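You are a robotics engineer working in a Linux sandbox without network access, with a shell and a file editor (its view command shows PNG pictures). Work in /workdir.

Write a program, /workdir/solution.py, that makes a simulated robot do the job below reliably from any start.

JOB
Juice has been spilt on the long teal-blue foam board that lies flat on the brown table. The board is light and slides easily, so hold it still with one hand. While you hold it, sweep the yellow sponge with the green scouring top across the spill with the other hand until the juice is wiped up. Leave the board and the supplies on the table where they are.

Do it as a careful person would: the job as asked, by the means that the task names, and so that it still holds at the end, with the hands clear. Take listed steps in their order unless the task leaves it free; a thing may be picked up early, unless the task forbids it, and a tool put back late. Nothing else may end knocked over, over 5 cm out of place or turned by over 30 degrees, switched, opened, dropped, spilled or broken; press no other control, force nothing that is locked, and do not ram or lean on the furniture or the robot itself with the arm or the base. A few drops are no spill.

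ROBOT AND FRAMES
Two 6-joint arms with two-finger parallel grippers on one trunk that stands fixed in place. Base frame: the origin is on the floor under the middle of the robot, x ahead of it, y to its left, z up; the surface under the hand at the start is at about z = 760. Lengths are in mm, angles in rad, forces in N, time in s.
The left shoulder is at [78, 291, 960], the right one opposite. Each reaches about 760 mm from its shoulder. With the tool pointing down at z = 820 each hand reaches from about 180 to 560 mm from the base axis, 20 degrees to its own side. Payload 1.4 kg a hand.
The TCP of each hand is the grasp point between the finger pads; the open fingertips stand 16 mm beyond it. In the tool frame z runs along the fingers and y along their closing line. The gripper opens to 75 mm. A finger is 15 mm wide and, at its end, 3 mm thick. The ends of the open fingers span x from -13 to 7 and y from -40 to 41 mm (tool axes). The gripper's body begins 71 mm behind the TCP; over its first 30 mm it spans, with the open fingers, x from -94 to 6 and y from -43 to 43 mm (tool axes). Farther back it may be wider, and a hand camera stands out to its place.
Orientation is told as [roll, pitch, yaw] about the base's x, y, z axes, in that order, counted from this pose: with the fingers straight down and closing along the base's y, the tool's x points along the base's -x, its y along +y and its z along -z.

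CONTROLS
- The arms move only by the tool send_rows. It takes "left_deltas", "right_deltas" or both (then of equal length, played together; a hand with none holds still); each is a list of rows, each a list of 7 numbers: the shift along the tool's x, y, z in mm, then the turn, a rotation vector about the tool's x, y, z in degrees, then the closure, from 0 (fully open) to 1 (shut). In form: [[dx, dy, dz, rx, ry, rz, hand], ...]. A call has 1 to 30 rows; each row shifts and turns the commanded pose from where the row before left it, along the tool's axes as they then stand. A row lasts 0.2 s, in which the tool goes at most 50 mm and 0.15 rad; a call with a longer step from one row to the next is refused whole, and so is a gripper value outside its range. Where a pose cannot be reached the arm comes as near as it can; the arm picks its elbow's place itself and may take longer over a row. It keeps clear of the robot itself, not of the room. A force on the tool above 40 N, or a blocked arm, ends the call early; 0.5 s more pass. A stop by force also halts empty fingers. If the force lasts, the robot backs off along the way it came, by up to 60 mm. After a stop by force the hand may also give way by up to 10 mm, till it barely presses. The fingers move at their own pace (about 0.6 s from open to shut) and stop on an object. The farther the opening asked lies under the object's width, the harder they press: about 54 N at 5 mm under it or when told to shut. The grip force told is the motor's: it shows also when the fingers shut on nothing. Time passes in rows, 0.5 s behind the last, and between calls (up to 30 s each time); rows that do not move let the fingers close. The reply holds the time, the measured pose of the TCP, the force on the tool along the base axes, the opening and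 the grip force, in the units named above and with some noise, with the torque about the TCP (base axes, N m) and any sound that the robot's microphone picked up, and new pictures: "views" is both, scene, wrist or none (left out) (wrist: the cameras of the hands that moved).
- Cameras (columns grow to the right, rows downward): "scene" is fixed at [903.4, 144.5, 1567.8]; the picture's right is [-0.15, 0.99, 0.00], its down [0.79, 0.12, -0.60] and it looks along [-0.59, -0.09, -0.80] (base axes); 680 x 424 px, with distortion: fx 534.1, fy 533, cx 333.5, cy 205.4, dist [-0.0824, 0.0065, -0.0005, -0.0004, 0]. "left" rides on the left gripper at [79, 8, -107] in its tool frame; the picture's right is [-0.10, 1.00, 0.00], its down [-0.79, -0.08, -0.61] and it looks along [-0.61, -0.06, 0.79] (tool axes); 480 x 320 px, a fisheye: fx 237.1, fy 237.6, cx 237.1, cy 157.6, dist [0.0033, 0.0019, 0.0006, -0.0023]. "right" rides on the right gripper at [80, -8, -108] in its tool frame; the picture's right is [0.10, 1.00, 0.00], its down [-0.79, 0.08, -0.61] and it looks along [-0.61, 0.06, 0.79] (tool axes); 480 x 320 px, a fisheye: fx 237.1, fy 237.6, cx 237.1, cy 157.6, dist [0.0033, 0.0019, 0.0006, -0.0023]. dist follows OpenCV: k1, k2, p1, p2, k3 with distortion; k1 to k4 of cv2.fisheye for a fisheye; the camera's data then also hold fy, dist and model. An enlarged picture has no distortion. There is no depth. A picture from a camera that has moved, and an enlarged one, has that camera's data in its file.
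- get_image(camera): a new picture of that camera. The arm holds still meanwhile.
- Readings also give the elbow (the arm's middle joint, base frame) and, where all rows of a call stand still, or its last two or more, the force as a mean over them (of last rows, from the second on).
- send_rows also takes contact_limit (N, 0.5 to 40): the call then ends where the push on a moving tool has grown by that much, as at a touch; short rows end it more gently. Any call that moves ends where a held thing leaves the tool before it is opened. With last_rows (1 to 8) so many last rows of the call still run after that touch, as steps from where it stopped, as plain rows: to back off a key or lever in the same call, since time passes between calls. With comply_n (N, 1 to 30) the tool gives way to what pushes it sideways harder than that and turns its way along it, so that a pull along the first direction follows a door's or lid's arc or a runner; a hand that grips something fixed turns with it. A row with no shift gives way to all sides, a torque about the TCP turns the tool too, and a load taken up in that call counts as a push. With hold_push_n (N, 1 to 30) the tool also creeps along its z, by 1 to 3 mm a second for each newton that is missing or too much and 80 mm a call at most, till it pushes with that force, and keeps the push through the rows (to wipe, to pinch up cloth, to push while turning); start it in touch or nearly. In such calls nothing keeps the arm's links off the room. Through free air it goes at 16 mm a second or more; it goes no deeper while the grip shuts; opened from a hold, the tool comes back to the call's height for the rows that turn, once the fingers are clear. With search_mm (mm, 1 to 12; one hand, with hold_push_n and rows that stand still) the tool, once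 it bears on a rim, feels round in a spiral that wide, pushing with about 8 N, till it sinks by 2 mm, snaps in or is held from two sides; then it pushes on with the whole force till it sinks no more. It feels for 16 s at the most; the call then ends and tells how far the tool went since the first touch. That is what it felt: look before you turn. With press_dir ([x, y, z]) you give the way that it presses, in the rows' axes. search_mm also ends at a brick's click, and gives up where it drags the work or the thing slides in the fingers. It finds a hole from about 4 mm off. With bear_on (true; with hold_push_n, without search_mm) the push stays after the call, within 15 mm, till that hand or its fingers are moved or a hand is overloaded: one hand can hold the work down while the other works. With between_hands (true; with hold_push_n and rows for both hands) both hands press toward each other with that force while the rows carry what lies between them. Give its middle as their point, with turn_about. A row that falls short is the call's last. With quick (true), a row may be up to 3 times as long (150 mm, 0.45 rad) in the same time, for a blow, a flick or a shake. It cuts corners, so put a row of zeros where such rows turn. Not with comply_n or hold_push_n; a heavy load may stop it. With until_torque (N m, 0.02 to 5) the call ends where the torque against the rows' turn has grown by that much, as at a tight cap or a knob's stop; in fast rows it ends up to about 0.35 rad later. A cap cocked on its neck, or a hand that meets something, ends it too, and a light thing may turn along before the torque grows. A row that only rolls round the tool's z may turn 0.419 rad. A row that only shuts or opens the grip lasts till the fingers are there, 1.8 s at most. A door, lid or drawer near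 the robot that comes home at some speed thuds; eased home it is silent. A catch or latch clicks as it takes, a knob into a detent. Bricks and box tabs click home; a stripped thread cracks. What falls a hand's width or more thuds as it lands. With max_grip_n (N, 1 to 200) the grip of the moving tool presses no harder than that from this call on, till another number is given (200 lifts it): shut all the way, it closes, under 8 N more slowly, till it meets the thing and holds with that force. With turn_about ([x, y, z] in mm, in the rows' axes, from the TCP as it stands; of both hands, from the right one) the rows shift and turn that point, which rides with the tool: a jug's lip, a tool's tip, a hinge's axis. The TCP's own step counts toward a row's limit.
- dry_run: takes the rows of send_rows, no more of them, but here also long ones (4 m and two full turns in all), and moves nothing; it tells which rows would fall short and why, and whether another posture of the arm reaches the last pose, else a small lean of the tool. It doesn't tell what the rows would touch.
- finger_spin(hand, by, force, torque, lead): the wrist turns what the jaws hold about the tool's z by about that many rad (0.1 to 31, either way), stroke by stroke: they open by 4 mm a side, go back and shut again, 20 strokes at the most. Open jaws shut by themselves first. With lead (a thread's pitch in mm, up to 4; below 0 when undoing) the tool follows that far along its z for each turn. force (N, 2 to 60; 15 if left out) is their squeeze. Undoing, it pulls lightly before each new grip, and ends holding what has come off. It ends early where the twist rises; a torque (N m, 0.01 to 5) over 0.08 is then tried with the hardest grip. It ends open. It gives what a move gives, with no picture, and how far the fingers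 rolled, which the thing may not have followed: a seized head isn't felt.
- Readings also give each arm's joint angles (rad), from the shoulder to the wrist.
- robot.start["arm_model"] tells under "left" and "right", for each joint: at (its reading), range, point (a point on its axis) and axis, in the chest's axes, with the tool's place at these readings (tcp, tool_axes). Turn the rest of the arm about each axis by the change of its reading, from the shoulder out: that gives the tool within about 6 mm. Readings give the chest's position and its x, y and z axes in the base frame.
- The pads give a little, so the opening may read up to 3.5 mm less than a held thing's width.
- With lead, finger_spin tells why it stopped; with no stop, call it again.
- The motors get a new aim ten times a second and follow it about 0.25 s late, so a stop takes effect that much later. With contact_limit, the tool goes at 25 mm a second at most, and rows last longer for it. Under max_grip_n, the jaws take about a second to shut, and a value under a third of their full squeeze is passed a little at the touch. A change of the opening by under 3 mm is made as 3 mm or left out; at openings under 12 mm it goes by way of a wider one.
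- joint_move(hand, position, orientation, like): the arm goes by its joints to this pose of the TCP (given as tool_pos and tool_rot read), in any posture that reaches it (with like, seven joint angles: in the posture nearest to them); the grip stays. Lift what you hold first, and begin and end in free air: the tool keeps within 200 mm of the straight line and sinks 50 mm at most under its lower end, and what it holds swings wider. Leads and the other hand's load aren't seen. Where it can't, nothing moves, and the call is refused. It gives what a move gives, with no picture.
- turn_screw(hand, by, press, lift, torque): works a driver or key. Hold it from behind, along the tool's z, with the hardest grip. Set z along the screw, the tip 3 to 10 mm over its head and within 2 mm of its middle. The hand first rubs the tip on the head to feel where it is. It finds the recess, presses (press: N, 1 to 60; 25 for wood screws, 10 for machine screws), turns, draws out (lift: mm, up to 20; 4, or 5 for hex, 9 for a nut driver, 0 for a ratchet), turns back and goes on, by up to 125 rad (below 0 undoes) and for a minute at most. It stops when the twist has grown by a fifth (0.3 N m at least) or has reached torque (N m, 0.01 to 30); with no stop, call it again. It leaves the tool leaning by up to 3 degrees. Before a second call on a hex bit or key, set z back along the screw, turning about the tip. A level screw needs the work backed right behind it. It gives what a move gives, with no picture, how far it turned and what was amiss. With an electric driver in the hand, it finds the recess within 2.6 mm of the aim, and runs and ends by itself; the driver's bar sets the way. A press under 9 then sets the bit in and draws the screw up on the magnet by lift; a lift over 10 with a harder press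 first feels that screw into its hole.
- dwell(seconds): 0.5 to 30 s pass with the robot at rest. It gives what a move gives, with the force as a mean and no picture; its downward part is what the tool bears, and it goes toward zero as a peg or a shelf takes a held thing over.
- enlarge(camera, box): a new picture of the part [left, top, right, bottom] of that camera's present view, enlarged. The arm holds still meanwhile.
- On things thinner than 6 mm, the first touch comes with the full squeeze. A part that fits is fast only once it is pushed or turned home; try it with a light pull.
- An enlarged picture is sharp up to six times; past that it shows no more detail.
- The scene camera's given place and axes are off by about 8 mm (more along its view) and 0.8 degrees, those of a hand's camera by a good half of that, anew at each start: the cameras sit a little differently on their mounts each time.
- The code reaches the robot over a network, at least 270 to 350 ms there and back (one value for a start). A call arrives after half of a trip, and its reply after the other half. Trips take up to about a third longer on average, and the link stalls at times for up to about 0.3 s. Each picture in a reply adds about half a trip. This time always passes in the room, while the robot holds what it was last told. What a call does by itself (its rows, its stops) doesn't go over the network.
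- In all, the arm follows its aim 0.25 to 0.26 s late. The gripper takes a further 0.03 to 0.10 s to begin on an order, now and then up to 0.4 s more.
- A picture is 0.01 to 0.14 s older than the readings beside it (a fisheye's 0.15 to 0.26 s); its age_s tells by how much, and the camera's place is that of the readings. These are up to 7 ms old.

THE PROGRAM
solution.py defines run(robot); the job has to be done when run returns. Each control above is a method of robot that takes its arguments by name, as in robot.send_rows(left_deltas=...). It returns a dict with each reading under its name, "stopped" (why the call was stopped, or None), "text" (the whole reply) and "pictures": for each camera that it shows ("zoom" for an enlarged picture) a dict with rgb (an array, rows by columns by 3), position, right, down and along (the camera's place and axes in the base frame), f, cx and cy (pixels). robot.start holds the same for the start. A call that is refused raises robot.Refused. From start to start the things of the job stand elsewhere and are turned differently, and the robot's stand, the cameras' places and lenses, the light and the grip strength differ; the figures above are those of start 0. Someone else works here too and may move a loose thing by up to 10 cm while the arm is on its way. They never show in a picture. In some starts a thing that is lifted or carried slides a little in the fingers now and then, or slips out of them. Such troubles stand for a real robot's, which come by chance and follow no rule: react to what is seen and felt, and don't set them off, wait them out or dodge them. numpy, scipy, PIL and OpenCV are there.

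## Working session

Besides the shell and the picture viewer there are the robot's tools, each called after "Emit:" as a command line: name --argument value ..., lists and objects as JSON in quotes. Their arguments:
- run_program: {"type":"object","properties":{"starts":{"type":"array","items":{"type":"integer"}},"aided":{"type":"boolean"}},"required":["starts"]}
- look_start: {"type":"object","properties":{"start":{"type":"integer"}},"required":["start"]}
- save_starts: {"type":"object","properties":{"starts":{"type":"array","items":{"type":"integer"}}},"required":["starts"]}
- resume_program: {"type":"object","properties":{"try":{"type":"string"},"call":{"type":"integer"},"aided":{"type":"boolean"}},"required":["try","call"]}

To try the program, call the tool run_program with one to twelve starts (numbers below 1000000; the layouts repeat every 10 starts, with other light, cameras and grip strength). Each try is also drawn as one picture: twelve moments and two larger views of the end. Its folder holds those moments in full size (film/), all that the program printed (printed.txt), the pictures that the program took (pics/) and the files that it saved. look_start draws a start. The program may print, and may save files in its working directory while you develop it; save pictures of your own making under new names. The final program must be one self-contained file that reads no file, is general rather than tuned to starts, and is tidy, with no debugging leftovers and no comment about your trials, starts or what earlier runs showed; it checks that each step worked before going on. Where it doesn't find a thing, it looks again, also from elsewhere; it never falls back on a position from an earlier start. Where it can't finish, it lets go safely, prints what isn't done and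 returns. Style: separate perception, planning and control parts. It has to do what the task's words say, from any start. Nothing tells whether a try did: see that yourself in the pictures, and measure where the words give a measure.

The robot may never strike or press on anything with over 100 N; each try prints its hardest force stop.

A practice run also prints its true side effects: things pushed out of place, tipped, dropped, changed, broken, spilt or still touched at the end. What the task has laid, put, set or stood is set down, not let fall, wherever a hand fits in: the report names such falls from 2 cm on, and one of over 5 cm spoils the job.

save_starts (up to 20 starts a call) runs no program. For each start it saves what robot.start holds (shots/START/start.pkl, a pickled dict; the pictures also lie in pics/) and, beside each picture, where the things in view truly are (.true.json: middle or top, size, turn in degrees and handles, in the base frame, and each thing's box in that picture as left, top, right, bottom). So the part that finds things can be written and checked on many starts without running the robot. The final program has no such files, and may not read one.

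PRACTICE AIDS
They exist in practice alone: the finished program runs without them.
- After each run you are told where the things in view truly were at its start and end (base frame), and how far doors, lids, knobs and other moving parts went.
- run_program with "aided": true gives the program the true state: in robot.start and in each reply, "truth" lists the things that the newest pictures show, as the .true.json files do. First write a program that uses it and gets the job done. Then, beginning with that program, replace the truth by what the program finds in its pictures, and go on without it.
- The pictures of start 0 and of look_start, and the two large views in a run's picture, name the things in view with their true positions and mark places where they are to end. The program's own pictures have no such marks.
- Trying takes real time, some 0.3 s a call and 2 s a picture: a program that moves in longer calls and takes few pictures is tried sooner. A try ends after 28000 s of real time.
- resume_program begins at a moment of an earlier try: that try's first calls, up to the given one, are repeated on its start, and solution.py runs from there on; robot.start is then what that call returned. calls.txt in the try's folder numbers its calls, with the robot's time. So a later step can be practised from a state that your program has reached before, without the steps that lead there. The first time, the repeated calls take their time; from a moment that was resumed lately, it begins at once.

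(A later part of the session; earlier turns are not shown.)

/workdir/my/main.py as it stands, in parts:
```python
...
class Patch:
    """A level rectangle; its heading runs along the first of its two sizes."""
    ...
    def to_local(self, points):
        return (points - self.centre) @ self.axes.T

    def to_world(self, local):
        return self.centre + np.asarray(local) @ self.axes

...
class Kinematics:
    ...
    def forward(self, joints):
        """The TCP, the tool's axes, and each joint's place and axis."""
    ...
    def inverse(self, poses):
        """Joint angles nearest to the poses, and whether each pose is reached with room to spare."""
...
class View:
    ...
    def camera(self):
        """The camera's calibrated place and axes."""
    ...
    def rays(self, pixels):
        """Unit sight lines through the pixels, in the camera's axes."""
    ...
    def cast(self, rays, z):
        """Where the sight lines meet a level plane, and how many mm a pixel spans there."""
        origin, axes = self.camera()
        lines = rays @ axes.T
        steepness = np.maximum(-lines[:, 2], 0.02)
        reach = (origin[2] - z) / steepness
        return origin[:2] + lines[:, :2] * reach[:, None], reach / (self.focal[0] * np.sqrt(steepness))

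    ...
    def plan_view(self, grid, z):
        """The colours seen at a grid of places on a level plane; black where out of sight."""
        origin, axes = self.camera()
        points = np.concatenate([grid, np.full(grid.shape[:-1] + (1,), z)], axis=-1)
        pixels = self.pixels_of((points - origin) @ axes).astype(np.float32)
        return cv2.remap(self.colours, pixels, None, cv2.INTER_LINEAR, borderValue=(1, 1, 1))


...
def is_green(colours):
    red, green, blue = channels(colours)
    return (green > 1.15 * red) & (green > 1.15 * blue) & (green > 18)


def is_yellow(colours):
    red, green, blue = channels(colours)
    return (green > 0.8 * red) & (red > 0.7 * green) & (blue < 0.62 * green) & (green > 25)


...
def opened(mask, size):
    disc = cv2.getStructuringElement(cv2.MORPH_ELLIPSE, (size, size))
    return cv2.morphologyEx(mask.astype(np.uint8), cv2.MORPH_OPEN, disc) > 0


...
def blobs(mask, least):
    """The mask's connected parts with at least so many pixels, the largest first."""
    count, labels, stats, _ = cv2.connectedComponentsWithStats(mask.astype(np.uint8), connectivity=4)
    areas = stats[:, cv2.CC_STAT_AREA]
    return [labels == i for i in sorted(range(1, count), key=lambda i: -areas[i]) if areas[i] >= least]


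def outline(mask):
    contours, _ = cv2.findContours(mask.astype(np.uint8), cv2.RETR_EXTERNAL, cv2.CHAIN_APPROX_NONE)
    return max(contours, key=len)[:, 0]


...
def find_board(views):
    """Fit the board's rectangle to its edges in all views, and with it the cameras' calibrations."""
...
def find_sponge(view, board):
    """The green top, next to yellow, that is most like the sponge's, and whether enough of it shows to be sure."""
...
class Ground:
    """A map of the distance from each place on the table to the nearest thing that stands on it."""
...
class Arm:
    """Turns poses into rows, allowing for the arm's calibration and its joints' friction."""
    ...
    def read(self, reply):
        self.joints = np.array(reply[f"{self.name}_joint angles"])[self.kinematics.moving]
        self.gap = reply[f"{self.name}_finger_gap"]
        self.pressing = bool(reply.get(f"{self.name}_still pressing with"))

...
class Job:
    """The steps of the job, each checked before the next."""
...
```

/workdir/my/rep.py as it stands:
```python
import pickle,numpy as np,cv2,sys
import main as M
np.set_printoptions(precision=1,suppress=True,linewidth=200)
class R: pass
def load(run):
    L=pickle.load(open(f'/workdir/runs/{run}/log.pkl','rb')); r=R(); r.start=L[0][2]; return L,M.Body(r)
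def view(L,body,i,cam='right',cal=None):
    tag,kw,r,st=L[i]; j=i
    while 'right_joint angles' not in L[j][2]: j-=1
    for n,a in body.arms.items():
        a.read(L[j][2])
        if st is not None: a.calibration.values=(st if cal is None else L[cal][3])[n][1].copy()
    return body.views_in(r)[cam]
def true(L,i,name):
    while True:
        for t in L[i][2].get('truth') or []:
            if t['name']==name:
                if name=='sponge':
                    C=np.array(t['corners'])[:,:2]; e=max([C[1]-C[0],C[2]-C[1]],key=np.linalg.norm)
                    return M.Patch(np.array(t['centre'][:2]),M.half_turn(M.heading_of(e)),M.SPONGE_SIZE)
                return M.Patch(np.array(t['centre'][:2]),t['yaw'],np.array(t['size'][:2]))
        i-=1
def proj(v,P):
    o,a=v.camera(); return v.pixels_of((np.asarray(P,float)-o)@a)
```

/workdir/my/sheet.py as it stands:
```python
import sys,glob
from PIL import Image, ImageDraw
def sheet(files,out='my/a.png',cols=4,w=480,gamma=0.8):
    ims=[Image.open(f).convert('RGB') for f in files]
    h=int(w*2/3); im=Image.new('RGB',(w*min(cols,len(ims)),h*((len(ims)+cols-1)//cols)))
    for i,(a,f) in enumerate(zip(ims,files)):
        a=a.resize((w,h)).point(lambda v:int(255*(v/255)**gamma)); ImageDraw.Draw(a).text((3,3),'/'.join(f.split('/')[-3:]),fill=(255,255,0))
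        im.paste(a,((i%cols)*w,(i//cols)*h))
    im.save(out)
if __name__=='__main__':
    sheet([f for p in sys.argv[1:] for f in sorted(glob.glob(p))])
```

View /workdir/my/a.png

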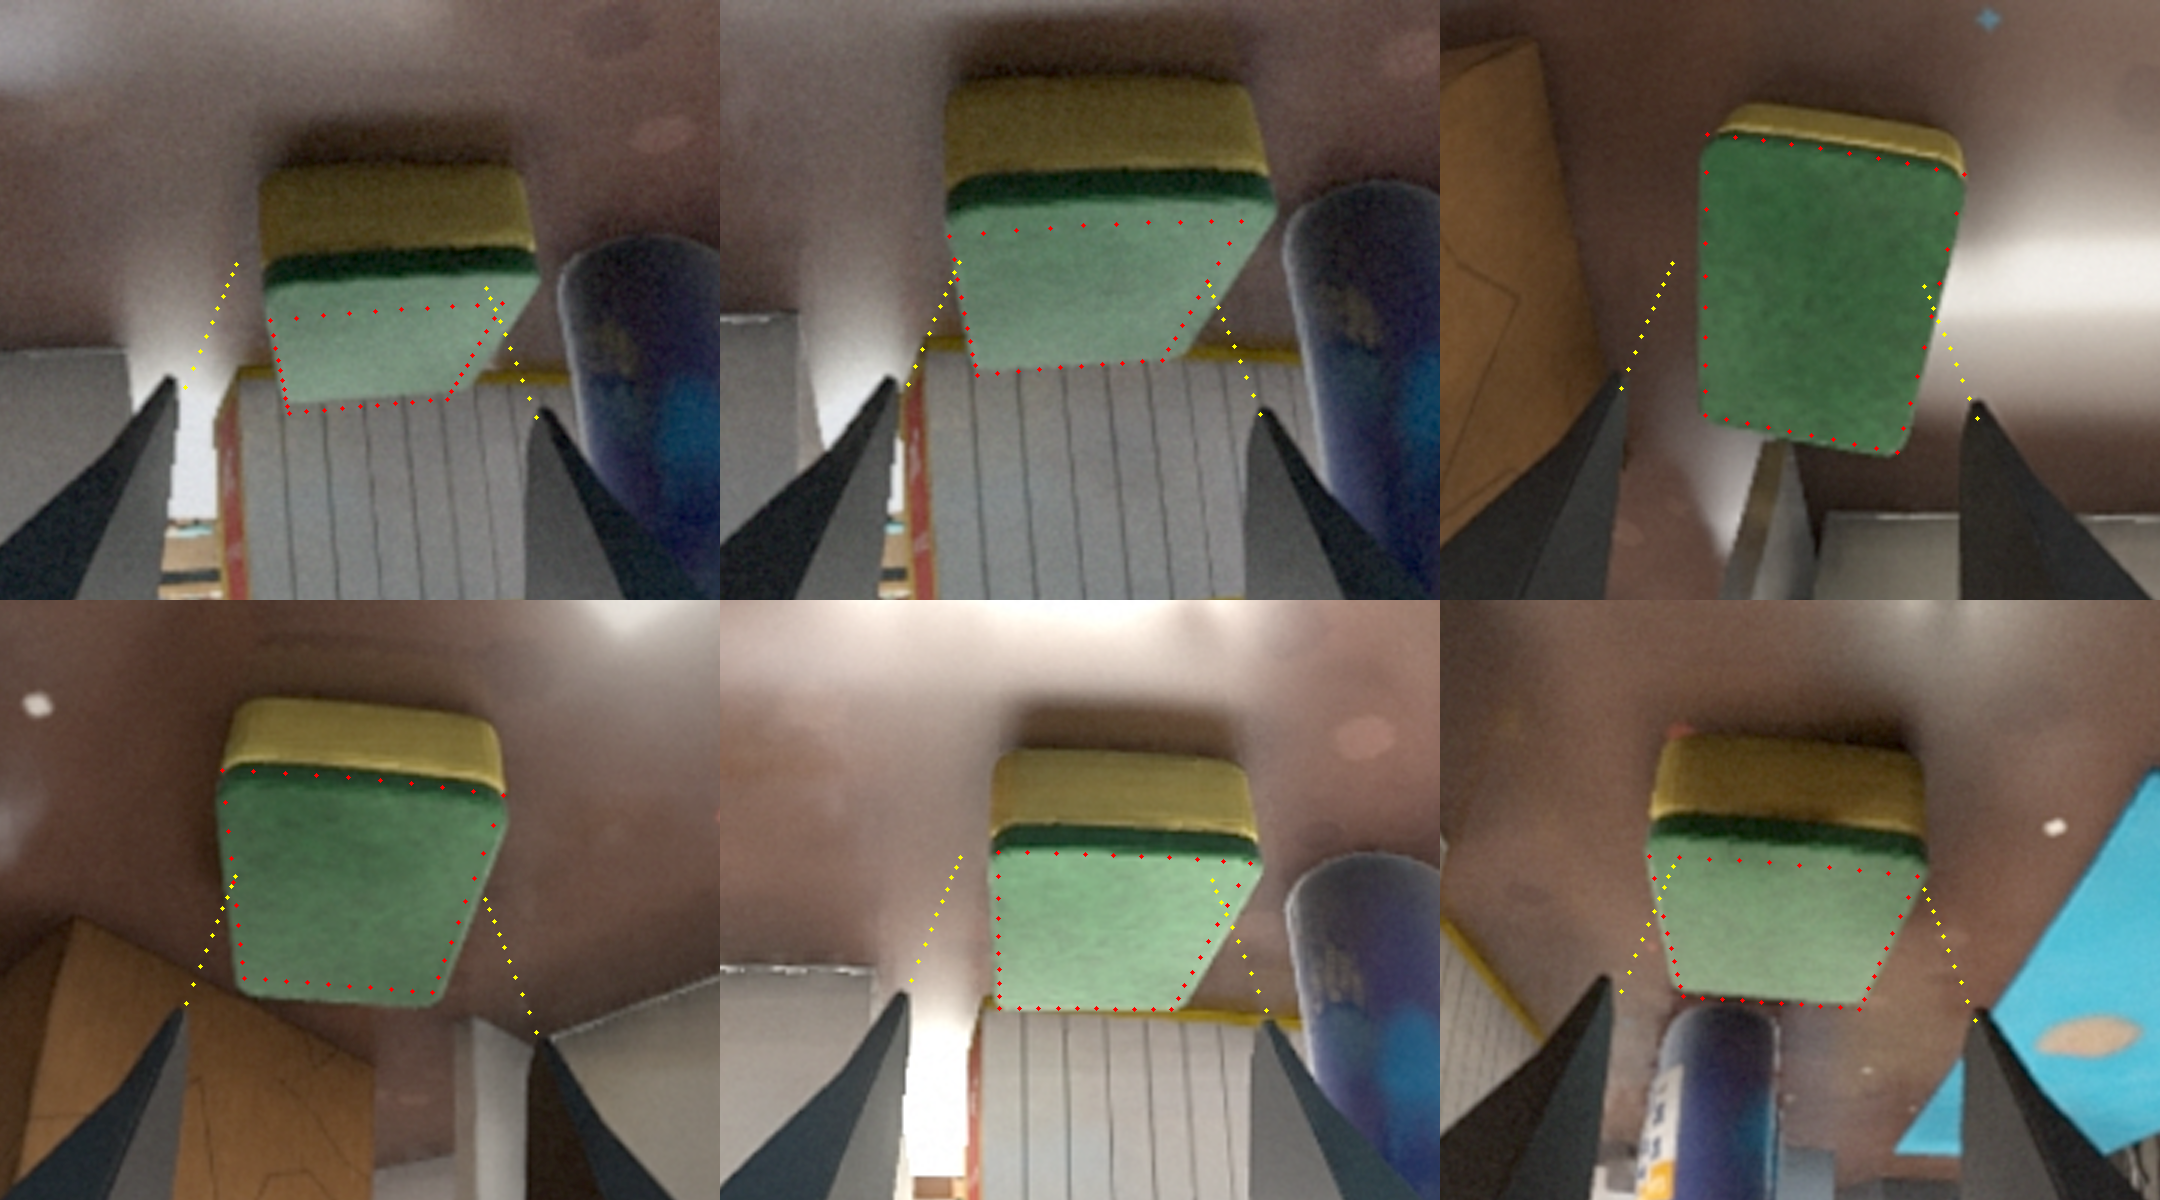

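```bash
cd /workdir; cat > my/c10.py <<'E'
from rep import *
ims=[]
for s,i in ((0,6),(0,7),(1,6),(3,6),(9,6),(5,6)):
    L,b=load(f'007_start{s}'); v=view(L,b,i); B=true(L,0,'teal foam board'); S=true(L,i,'sponge'); a=b.arms['right']
    rgb=L[i][2]['pictures']['right']['rgb'].copy()
    g=M.opened(M.is_green(v.colours),3); y=M.opened(M.is_yellow(v.colours),2)
    im=cv2.resize(rgb,None,fx=3,fy=3,interpolation=cv2.INTER_CUBIC); im=(255*(im/255)**.7).astype(np.uint8)
    for m,c in ((g,(255,0,0)),(y,(0,0,255))):
        cs,_=cv2.findContours(cv2.resize(m.astype(np.uint8),None,fx=3,fy=3,interpolation=0),cv2.RETR_LIST,cv2.CHAIN_APPROX_NONE); cv2.drawContours(im,cs,-1,c,1)
    ims.append(im[0:600,360:1080])
    bl=M.blobs(g,60)[0]; c=v.colours[bl]; print(s,np.percentile(c[:,1]/c[:,0],[5,50,95]).round(2).tolist(),np.percentile(c[:,1]/c[:,2],[5,50,95]).round(2).tolist())
cv2.imwrite('my/a.png',np.vstack([np.hstack(ims[:3]),np.hstack(ims[3:])])[...,::-1])
E
python3 my/c10.py
```

```text
0 [1.22, 1.32, 2.02] [1.2, 1.25, 1.69]
0 [1.25, 1.4, 2.32] [1.22, 1.31, 1.83]
1 [1.44, 1.83, 2.06] [1.61, 1.8, 1.93]
3 [1.32, 1.55, 1.95] [1.43, 1.57, 1.85]
9 [1.24, 1.37, 2.05] [1.31, 1.39, 1.81]
5 [1.2, 1.31, 1.86] [1.36, 1.46, 2.3]
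```

View /workdir/my/a.png

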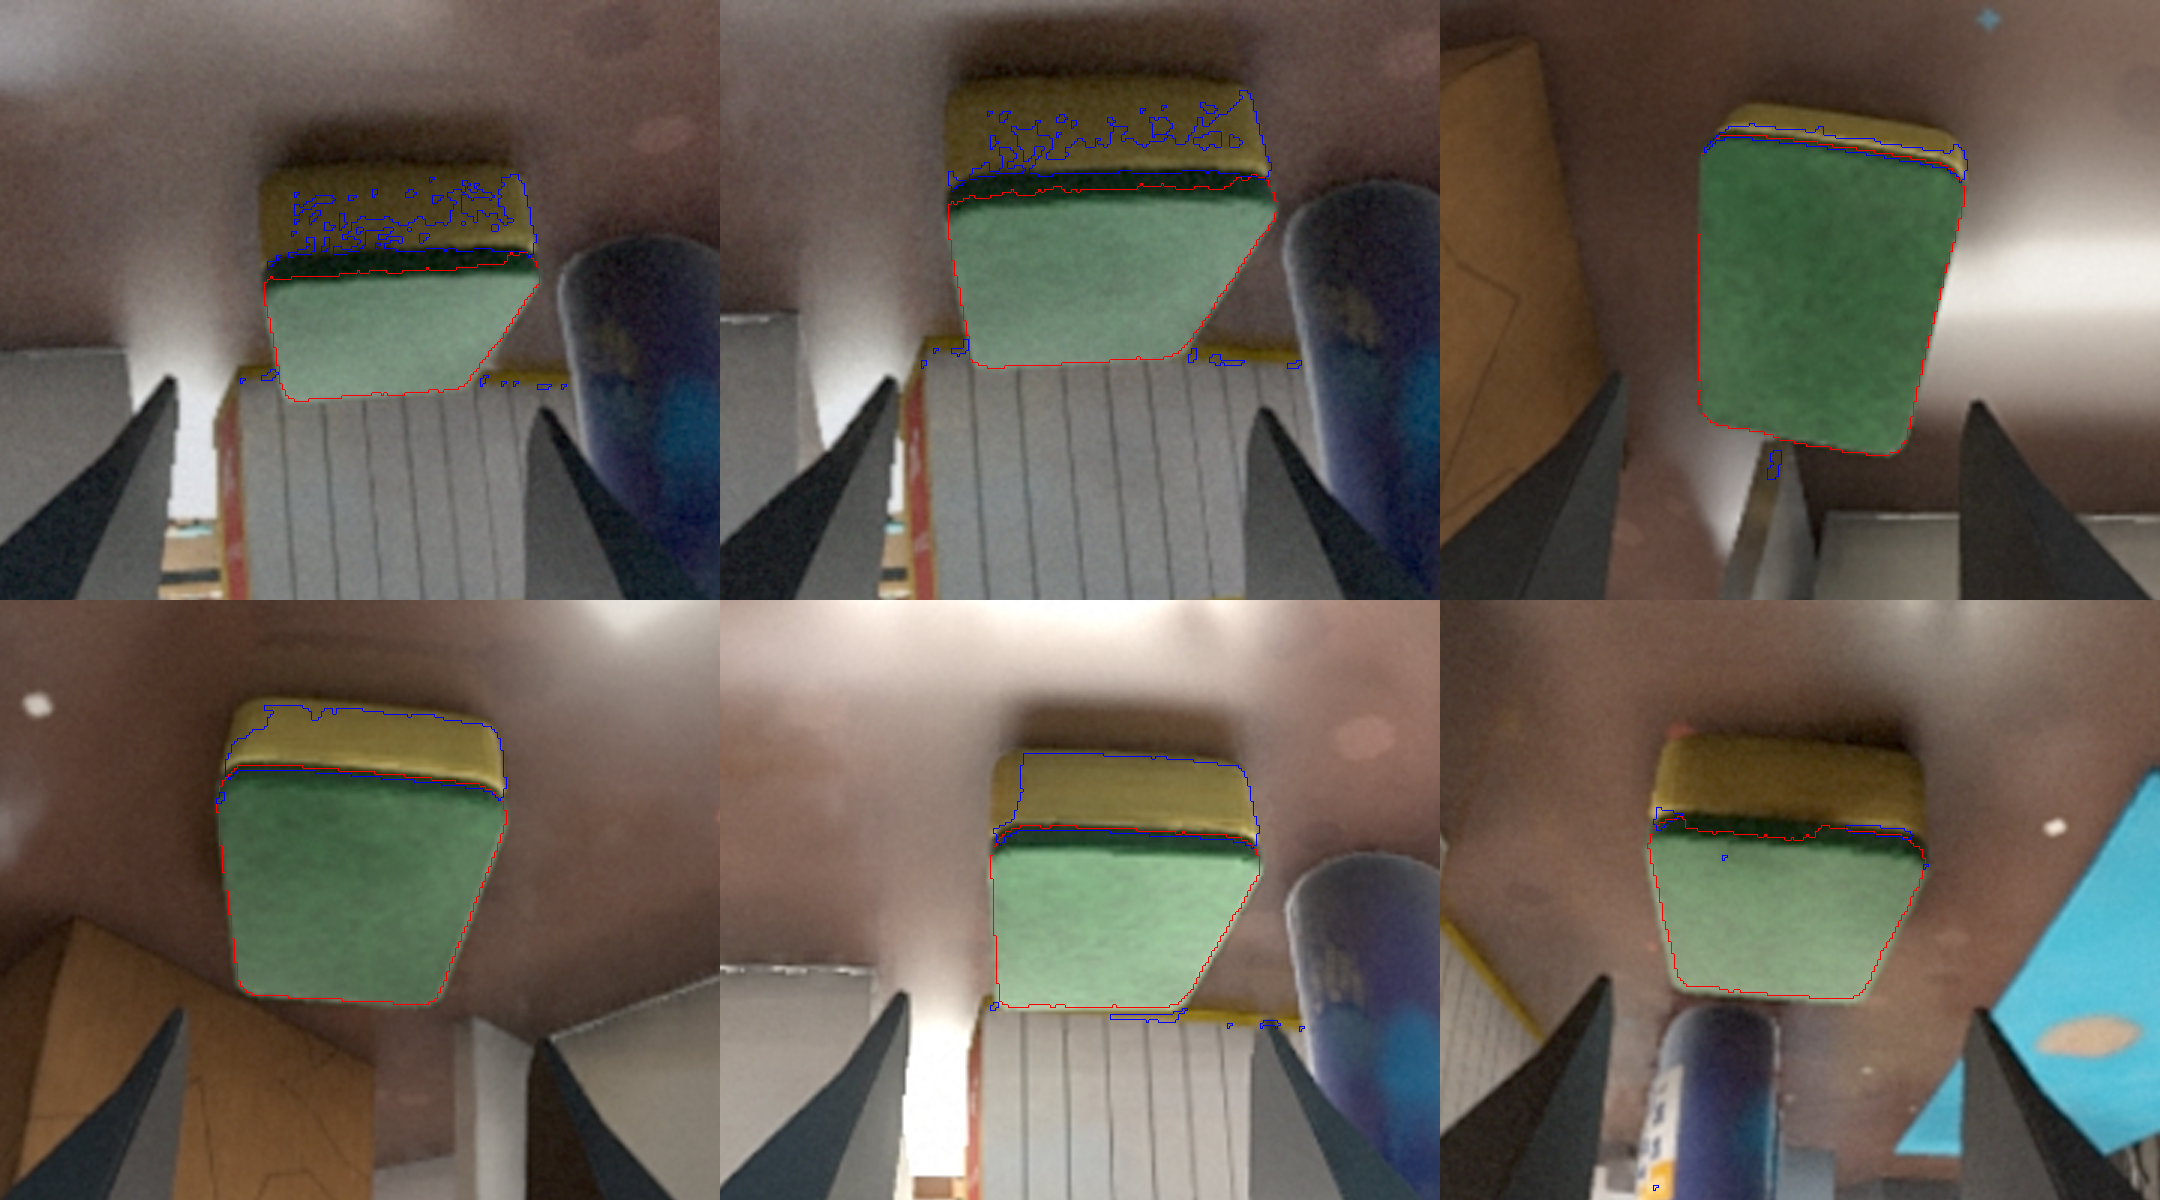

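```bash
cd /workdir; cat > my/c11.py <<'E'
from rep import *
from scipy.optimize import least_squares
from scipy.spatial.transform import Rotation as Rot
for s,i in ((0,6),(0,7),(1,6),(3,6),(9,6),(5,6),(6,6)):
    L,b=load(f'007_start{s}'); v=view(L,b,i); B=true(L,0,'teal foam board'); S=true(L,i,'sponge'); a=b.arms['right']
    bl=M.blobs(M.opened(M.is_green(v.colours),3),60)[0]; rays=v.rays(M.outline(bl)); o,A=v.camera()
    t,ax,_,_=a.kinematics.forward(a.joints+a.calibration.joint_offsets); t=t[0]; ax=ax[0]
    for mode in (0,1):
        def pose(x):
            Rm=Rot.from_rotvec(np.radians(x[3:])*[mode,mode,1]).as_matrix(); return Rm,x[:3]
        def miss(x):
            Rm,d=pose(x); oo=t+d+Rm@(o-t); ll=rays@(Rm@A).T; out=[]
            for h in (784,788,792):
                k=(h-oo[2])/ll[:,2]; P=oo[:2]+ll[:,:2]*k[:,None]; q=np.abs(S.to_local(P))-S.size/2+6
                out.append((np.linalg.norm(np.maximum(q,0),axis=1)+np.minimum(q.max(1),0)-6)/(k/237/np.sqrt(-ll[:,2])))
            return np.min(out,0)+.5
        x=np.zeros(6)
        for sc in (8,2,1): x=least_squares(lambda x:np.r_[miss(x),x[3:5]/3],x,loss='cauchy',f_scale=sc).x
        Rm,d=pose(x); T=t+d; AX=Rm@ax
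        o_=f'{s} {i} mode{mode} err {x} res {np.median(abs(miss(x))):.2f} '
        for sg in (-1,1):
            p=T+AX@[7,37.5*sg,16]; k=(792-p[2])/AX[2,2]; o_+=f' tip{sg} at top {S.to_local((p+k*AX[:,2])[:2])}'
        print(o_)
E
python3 my/c11.py
```

```text
0 6 mode0 err [-21.3  -5.8   4.9   0.    0.    1.4] res 0.90  tip-1 at top [-49.4 -42.7] tip1 at top [-36.3  33.2]
0 6 mode1 err [  4.8  -0.9 -10.    0.   -4.1   0.3] res 0.53  tip-1 at top [-33.2 -45.1] tip1 at top [-18.4  30.5]
0 7 mode0 err [-8.9 -0.4  1.4  0.   0.   1. ] res 0.83  tip-1 at top [ -7.8 -36.3] tip1 at top [ 4.1 40. ]
0 7 mode1 err [ 4.7  1.7 -7.6 -0.3 -3.5  0.4] res 0.52  tip-1 at top [  1.2 -38.7] tip1 at top [13.4 37.4]
1 6 mode0 err [ 9.9 11.9 -5.2  0.   0.   1.1] res 0.61  tip-1 at top [ -2.1 -41.4] tip1 at top [-3.2 34.8]
1 6 mode1 err [ 8.3 11.5 -6.8  0.  -2.2  1.4] res 0.38  tip-1 at top [ -1.7 -41.2] tip1 at top [-2.9 34.8]
3 6 mode0 err [11.7 -1.3 -6.4  0.   0.   0.2] res 0.62  tip-1 at top [  0.6 -33.3] tip1 at top [ 1.2 41.7]
3 6 mode1 err [11.9 -2.8 -9.1 -1.  -1.5  0.4] res 0.26  tip-1 at top [  2.1 -33.4] tip1 at top [ 3.  41.7]
9 6 mode0 err [-6.7  1.6  0.5  0.   0.   2.8] res 0.74  tip-1 at top [-25.3 -47.9] tip1 at top [-23.9  27.5]
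9 6 mode1 err [ 1.9  7.9 -9.  -0.2 -3.2  0.8] res 0.31  tip-1 at top [-20.6 -43.9] tip1 at top [-16.7  31.4]
5 6 mode0 err [ 4.3  4.   3.  -0.   0.  -1.2] res 0.89  tip-1 at top [-19.2 -31.3] tip1 at top [-17.4  43.7]
5 6 mode1 err [ 6.8  9.8 -2.7  2.2  0.2 -0.1] res 0.46  tip-1 at top [-14.7 -32.3] tip1 at top [-13.8  42.7]
6 6 mode0 err [ 1.8 10.5  1.   0.   0.  -0.5] res 0.57  tip-1 at top [-15.6 -32.7] tip1 at top [-16.8  42.6]
6 6 mode1 err [ 1.4  3.4 -7.7 -2.8 -1.7  0.7] res 0.26  tip-1 at top [-10.1 -34.1] tip1 at top [-12.6  41.1]
```

```bash
cd /workdir; cat > my/c12.py <<'E'
from rep import *
from cam import truth
from scipy.optimize import least_squares
out=[]
for s in range(20):
    r=R(); r.start=pickle.load(open(f'shots/{s}/start.pkl','rb')); j=M.Job(r); b=M.find_board(j.start_views)
    for n,v in zip(r.start['pictures'],j.start_views):
        sp,w=M.find_sponge(v,b)
        if not w or n=='left': continue
        bl=min(M.blobs(M.opened(M.is_green(v.colours),3),60),key=lambda m:np.linalg.norm(v.cast(v.rays(M.outline(m)),790)[0].mean(0)-sp.centre))
        rays=v.rays(M.outline(bl))
        def miss(x):
            p=M.Patch(x[:2],x[2],x[3:5]); o=[]
            for h in (786,789,792):
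                P,px=v.cast(rays,h); q=np.abs(p.to_local(P))-p.size/2+6
                o.append((np.linalg.norm(np.maximum(q,0),axis=1)+np.minimum(q.max(1),0)-6)/px)
            return np.min(o,0)+.5
        x=least_squares(miss,np.r_[sp.centre,sp.heading,90,60],loss='cauchy').x
        out.append((n,x[3],x[4]))
for n in ('scene','right'):
    a=np.array([o[1:] for o in out if o[0]==n]); print(n,len(a),np.median(a,0),a.std(0))
E
python3 my/c12.py; python3 - <<'E'
import sys,glob
sys.path.insert(0,'/workdir/my')
from sheet import sheet
import os; os.chdir('/workdir')
sheet(sorted(glob.glob('runs/003_start2/pics/*right.png'))[1:5]+sorted(glob.glob('runs/004_start2/pics/*right.png'))[1:5],gamma=.7)
E
```

```text
scene 18 [93.32 63.07] [2.15 1.19]
right 13 [93.93 63.05] [3.87 1.81]
```

View /workdir/my/a.png

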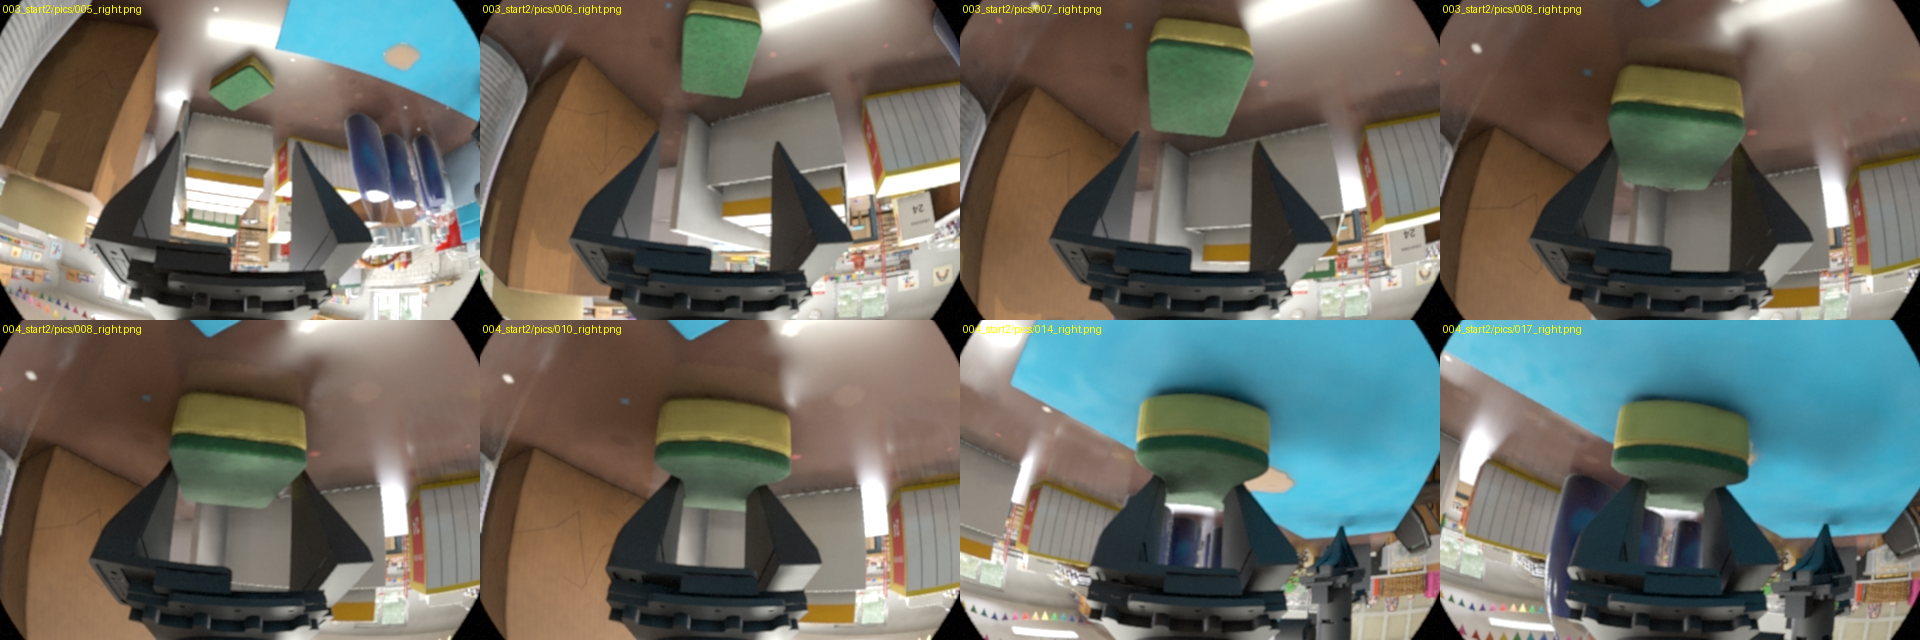

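```bash
cd /workdir; cat > my/c13.py <<'E'
from rep import *
ims=[]
for s in (1,3,9):
    L,b=load(f'007_start{s}'); row=[]
    for i in (4,16):
        v=view(L,b,i); B=M.find_board([v]+([view(L,b,i,'scene')] if i==16 else [])); 
        g=B.to_world(np.stack(np.meshgrid(np.arange(-220,40,.5),np.arange(-120,20,.5)),-1))
        im=np.clip(v.plan_view(g,765),0,255).astype(np.uint8); row.append(im)
        if i==16 and s==1:
            c=v.plan_view(g,765); m=c[...,0]>.7*c[...,2]; m[:60]=0; m[:,:150]=0; m[:,330:]=0; print(np.median(c[m],0),np.median(c[150:200,200:300].reshape(-1,3),0), B.to_local(g[m]).mean(0))
    ims.append(np.hstack(row))
top=np.vstack(ims)
gs=[]
for s in (0,1,5,6):
    L,b=load(f'007_start{s}'); vs=[view(L,b,1,cal=6),view(L,b,5,cal=6)]; B=true(L,0,'teal foam board')
    G=M.Ground(vs,B,L[3][3]['left'][0]); im=np.clip(vs[1].plan_view(G.CORNER+4*np.stack(np.meshgrid(np.arange(200),np.arange(350),indexing='ij'),-1),760)*1.3,0,255).astype(np.uint8)
    im[G.distance<0]=im[G.distance<0]*.5+[127,0,0]; gs.append(cv2.resize(im[:,:260],None,fx=2,fy=2))
g=np.vstack([np.hstack(gs[:2]),np.hstack(gs[2:])]); g=np.pad(g,((0,top.shape[0]-g.shape[0]),(0,0),(0,0)))
cv2.imwrite('my/a.png',np.hstack([top,g])[...,::-1])
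# joint errors vs lead
E=[]
for s in (0,1,3,9,5,6):
    L,b=load(f'007_start{s}'); a=b.arms['right']
    for i,(tag,kw,r,st) in enumerate(L):
        if 'right_deltas' in kw and kw.get('views') and 'out of reach' not in r['text'] and (s in(0,1,3,9) or i<8):
            a.read(r); pose,cal,cmd=st['right']; aim=a.kinematics.inverse(pose)[0][0]-cal[6:]
            h,ro,p=M.Rotation.from_matrix(cmd[1]@M.FINGERS_DOWN).as_euler('ZXY',degrees=True); qc=a.kinematics.inverse(np.r_[cmd[0],h,-p,ro])[0][0]
            E.append(np.r_[qc-aim,a.joints-aim]*1000)
E=np.array(E)
for j in range(6):
    m=abs(E[:,j])>.9*M.Arm.FRICTION[j]*1000; A=np.c_[np.sign(E[m,j]),np.ones(m.sum())]; c=np.linalg.lstsq(A,E[m,6+j],rcond=None)[0]
    print(j,m.sum(),c,'rest',np.std(E[m,6+j]-A@c).round(1),'all',np.sqrt((E[:,6+j]**2).mean()).round(1))
L,b=load('007_start5'); a=b.arms['right']
for i in (10,13):
    a.read(L[i][2]); t,ax,p,_=a.kinematics.forward(a.joints); print(p[0],t[0]+ax[0]@[88,-8,-118])
E
python3 my/c13.py
```

```text
[138.5 140.9 131.2] [ 53.8 152.9 182.7] [-71.  -45.7]
0 31 [ 0.8 -0.7] rest 3.8 all 4.0
1 31 [1.  2.9] rest 6.8 all 7.4
2 28 [ 1.5 -4.9] rest 12.8 all 13.7
3 29 [-0.3  2.6] rest 8.2 all 8.4
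4 30 [-1.4  1. ] rest 3.9 all 4.5
5 31 [-1.7  0.8] rest 4.3 all 4.7
[[  60.  -300.   919.2]
 [  72.7 -284.4  960.1]
 [ 116.  -231.5 1215.1]
 [ 223.1 -100.5 1028.1]
 [ 270.5  -42.8  989.9]
 [ 270.7  -60.1  939.8]] [180.9 -90.7 846.8]
[[  60.  -300.   919.2]
 [  74.8 -286.4  960.1]
 [ 102.  -261.6 1221.5]
 [ 220.3 -153.5 1026.7]
 [ 276.2 -102.5  990.7]
 [ 273.6 -116.7  939.6]] [ 183.6 -147.5  846.8]
```

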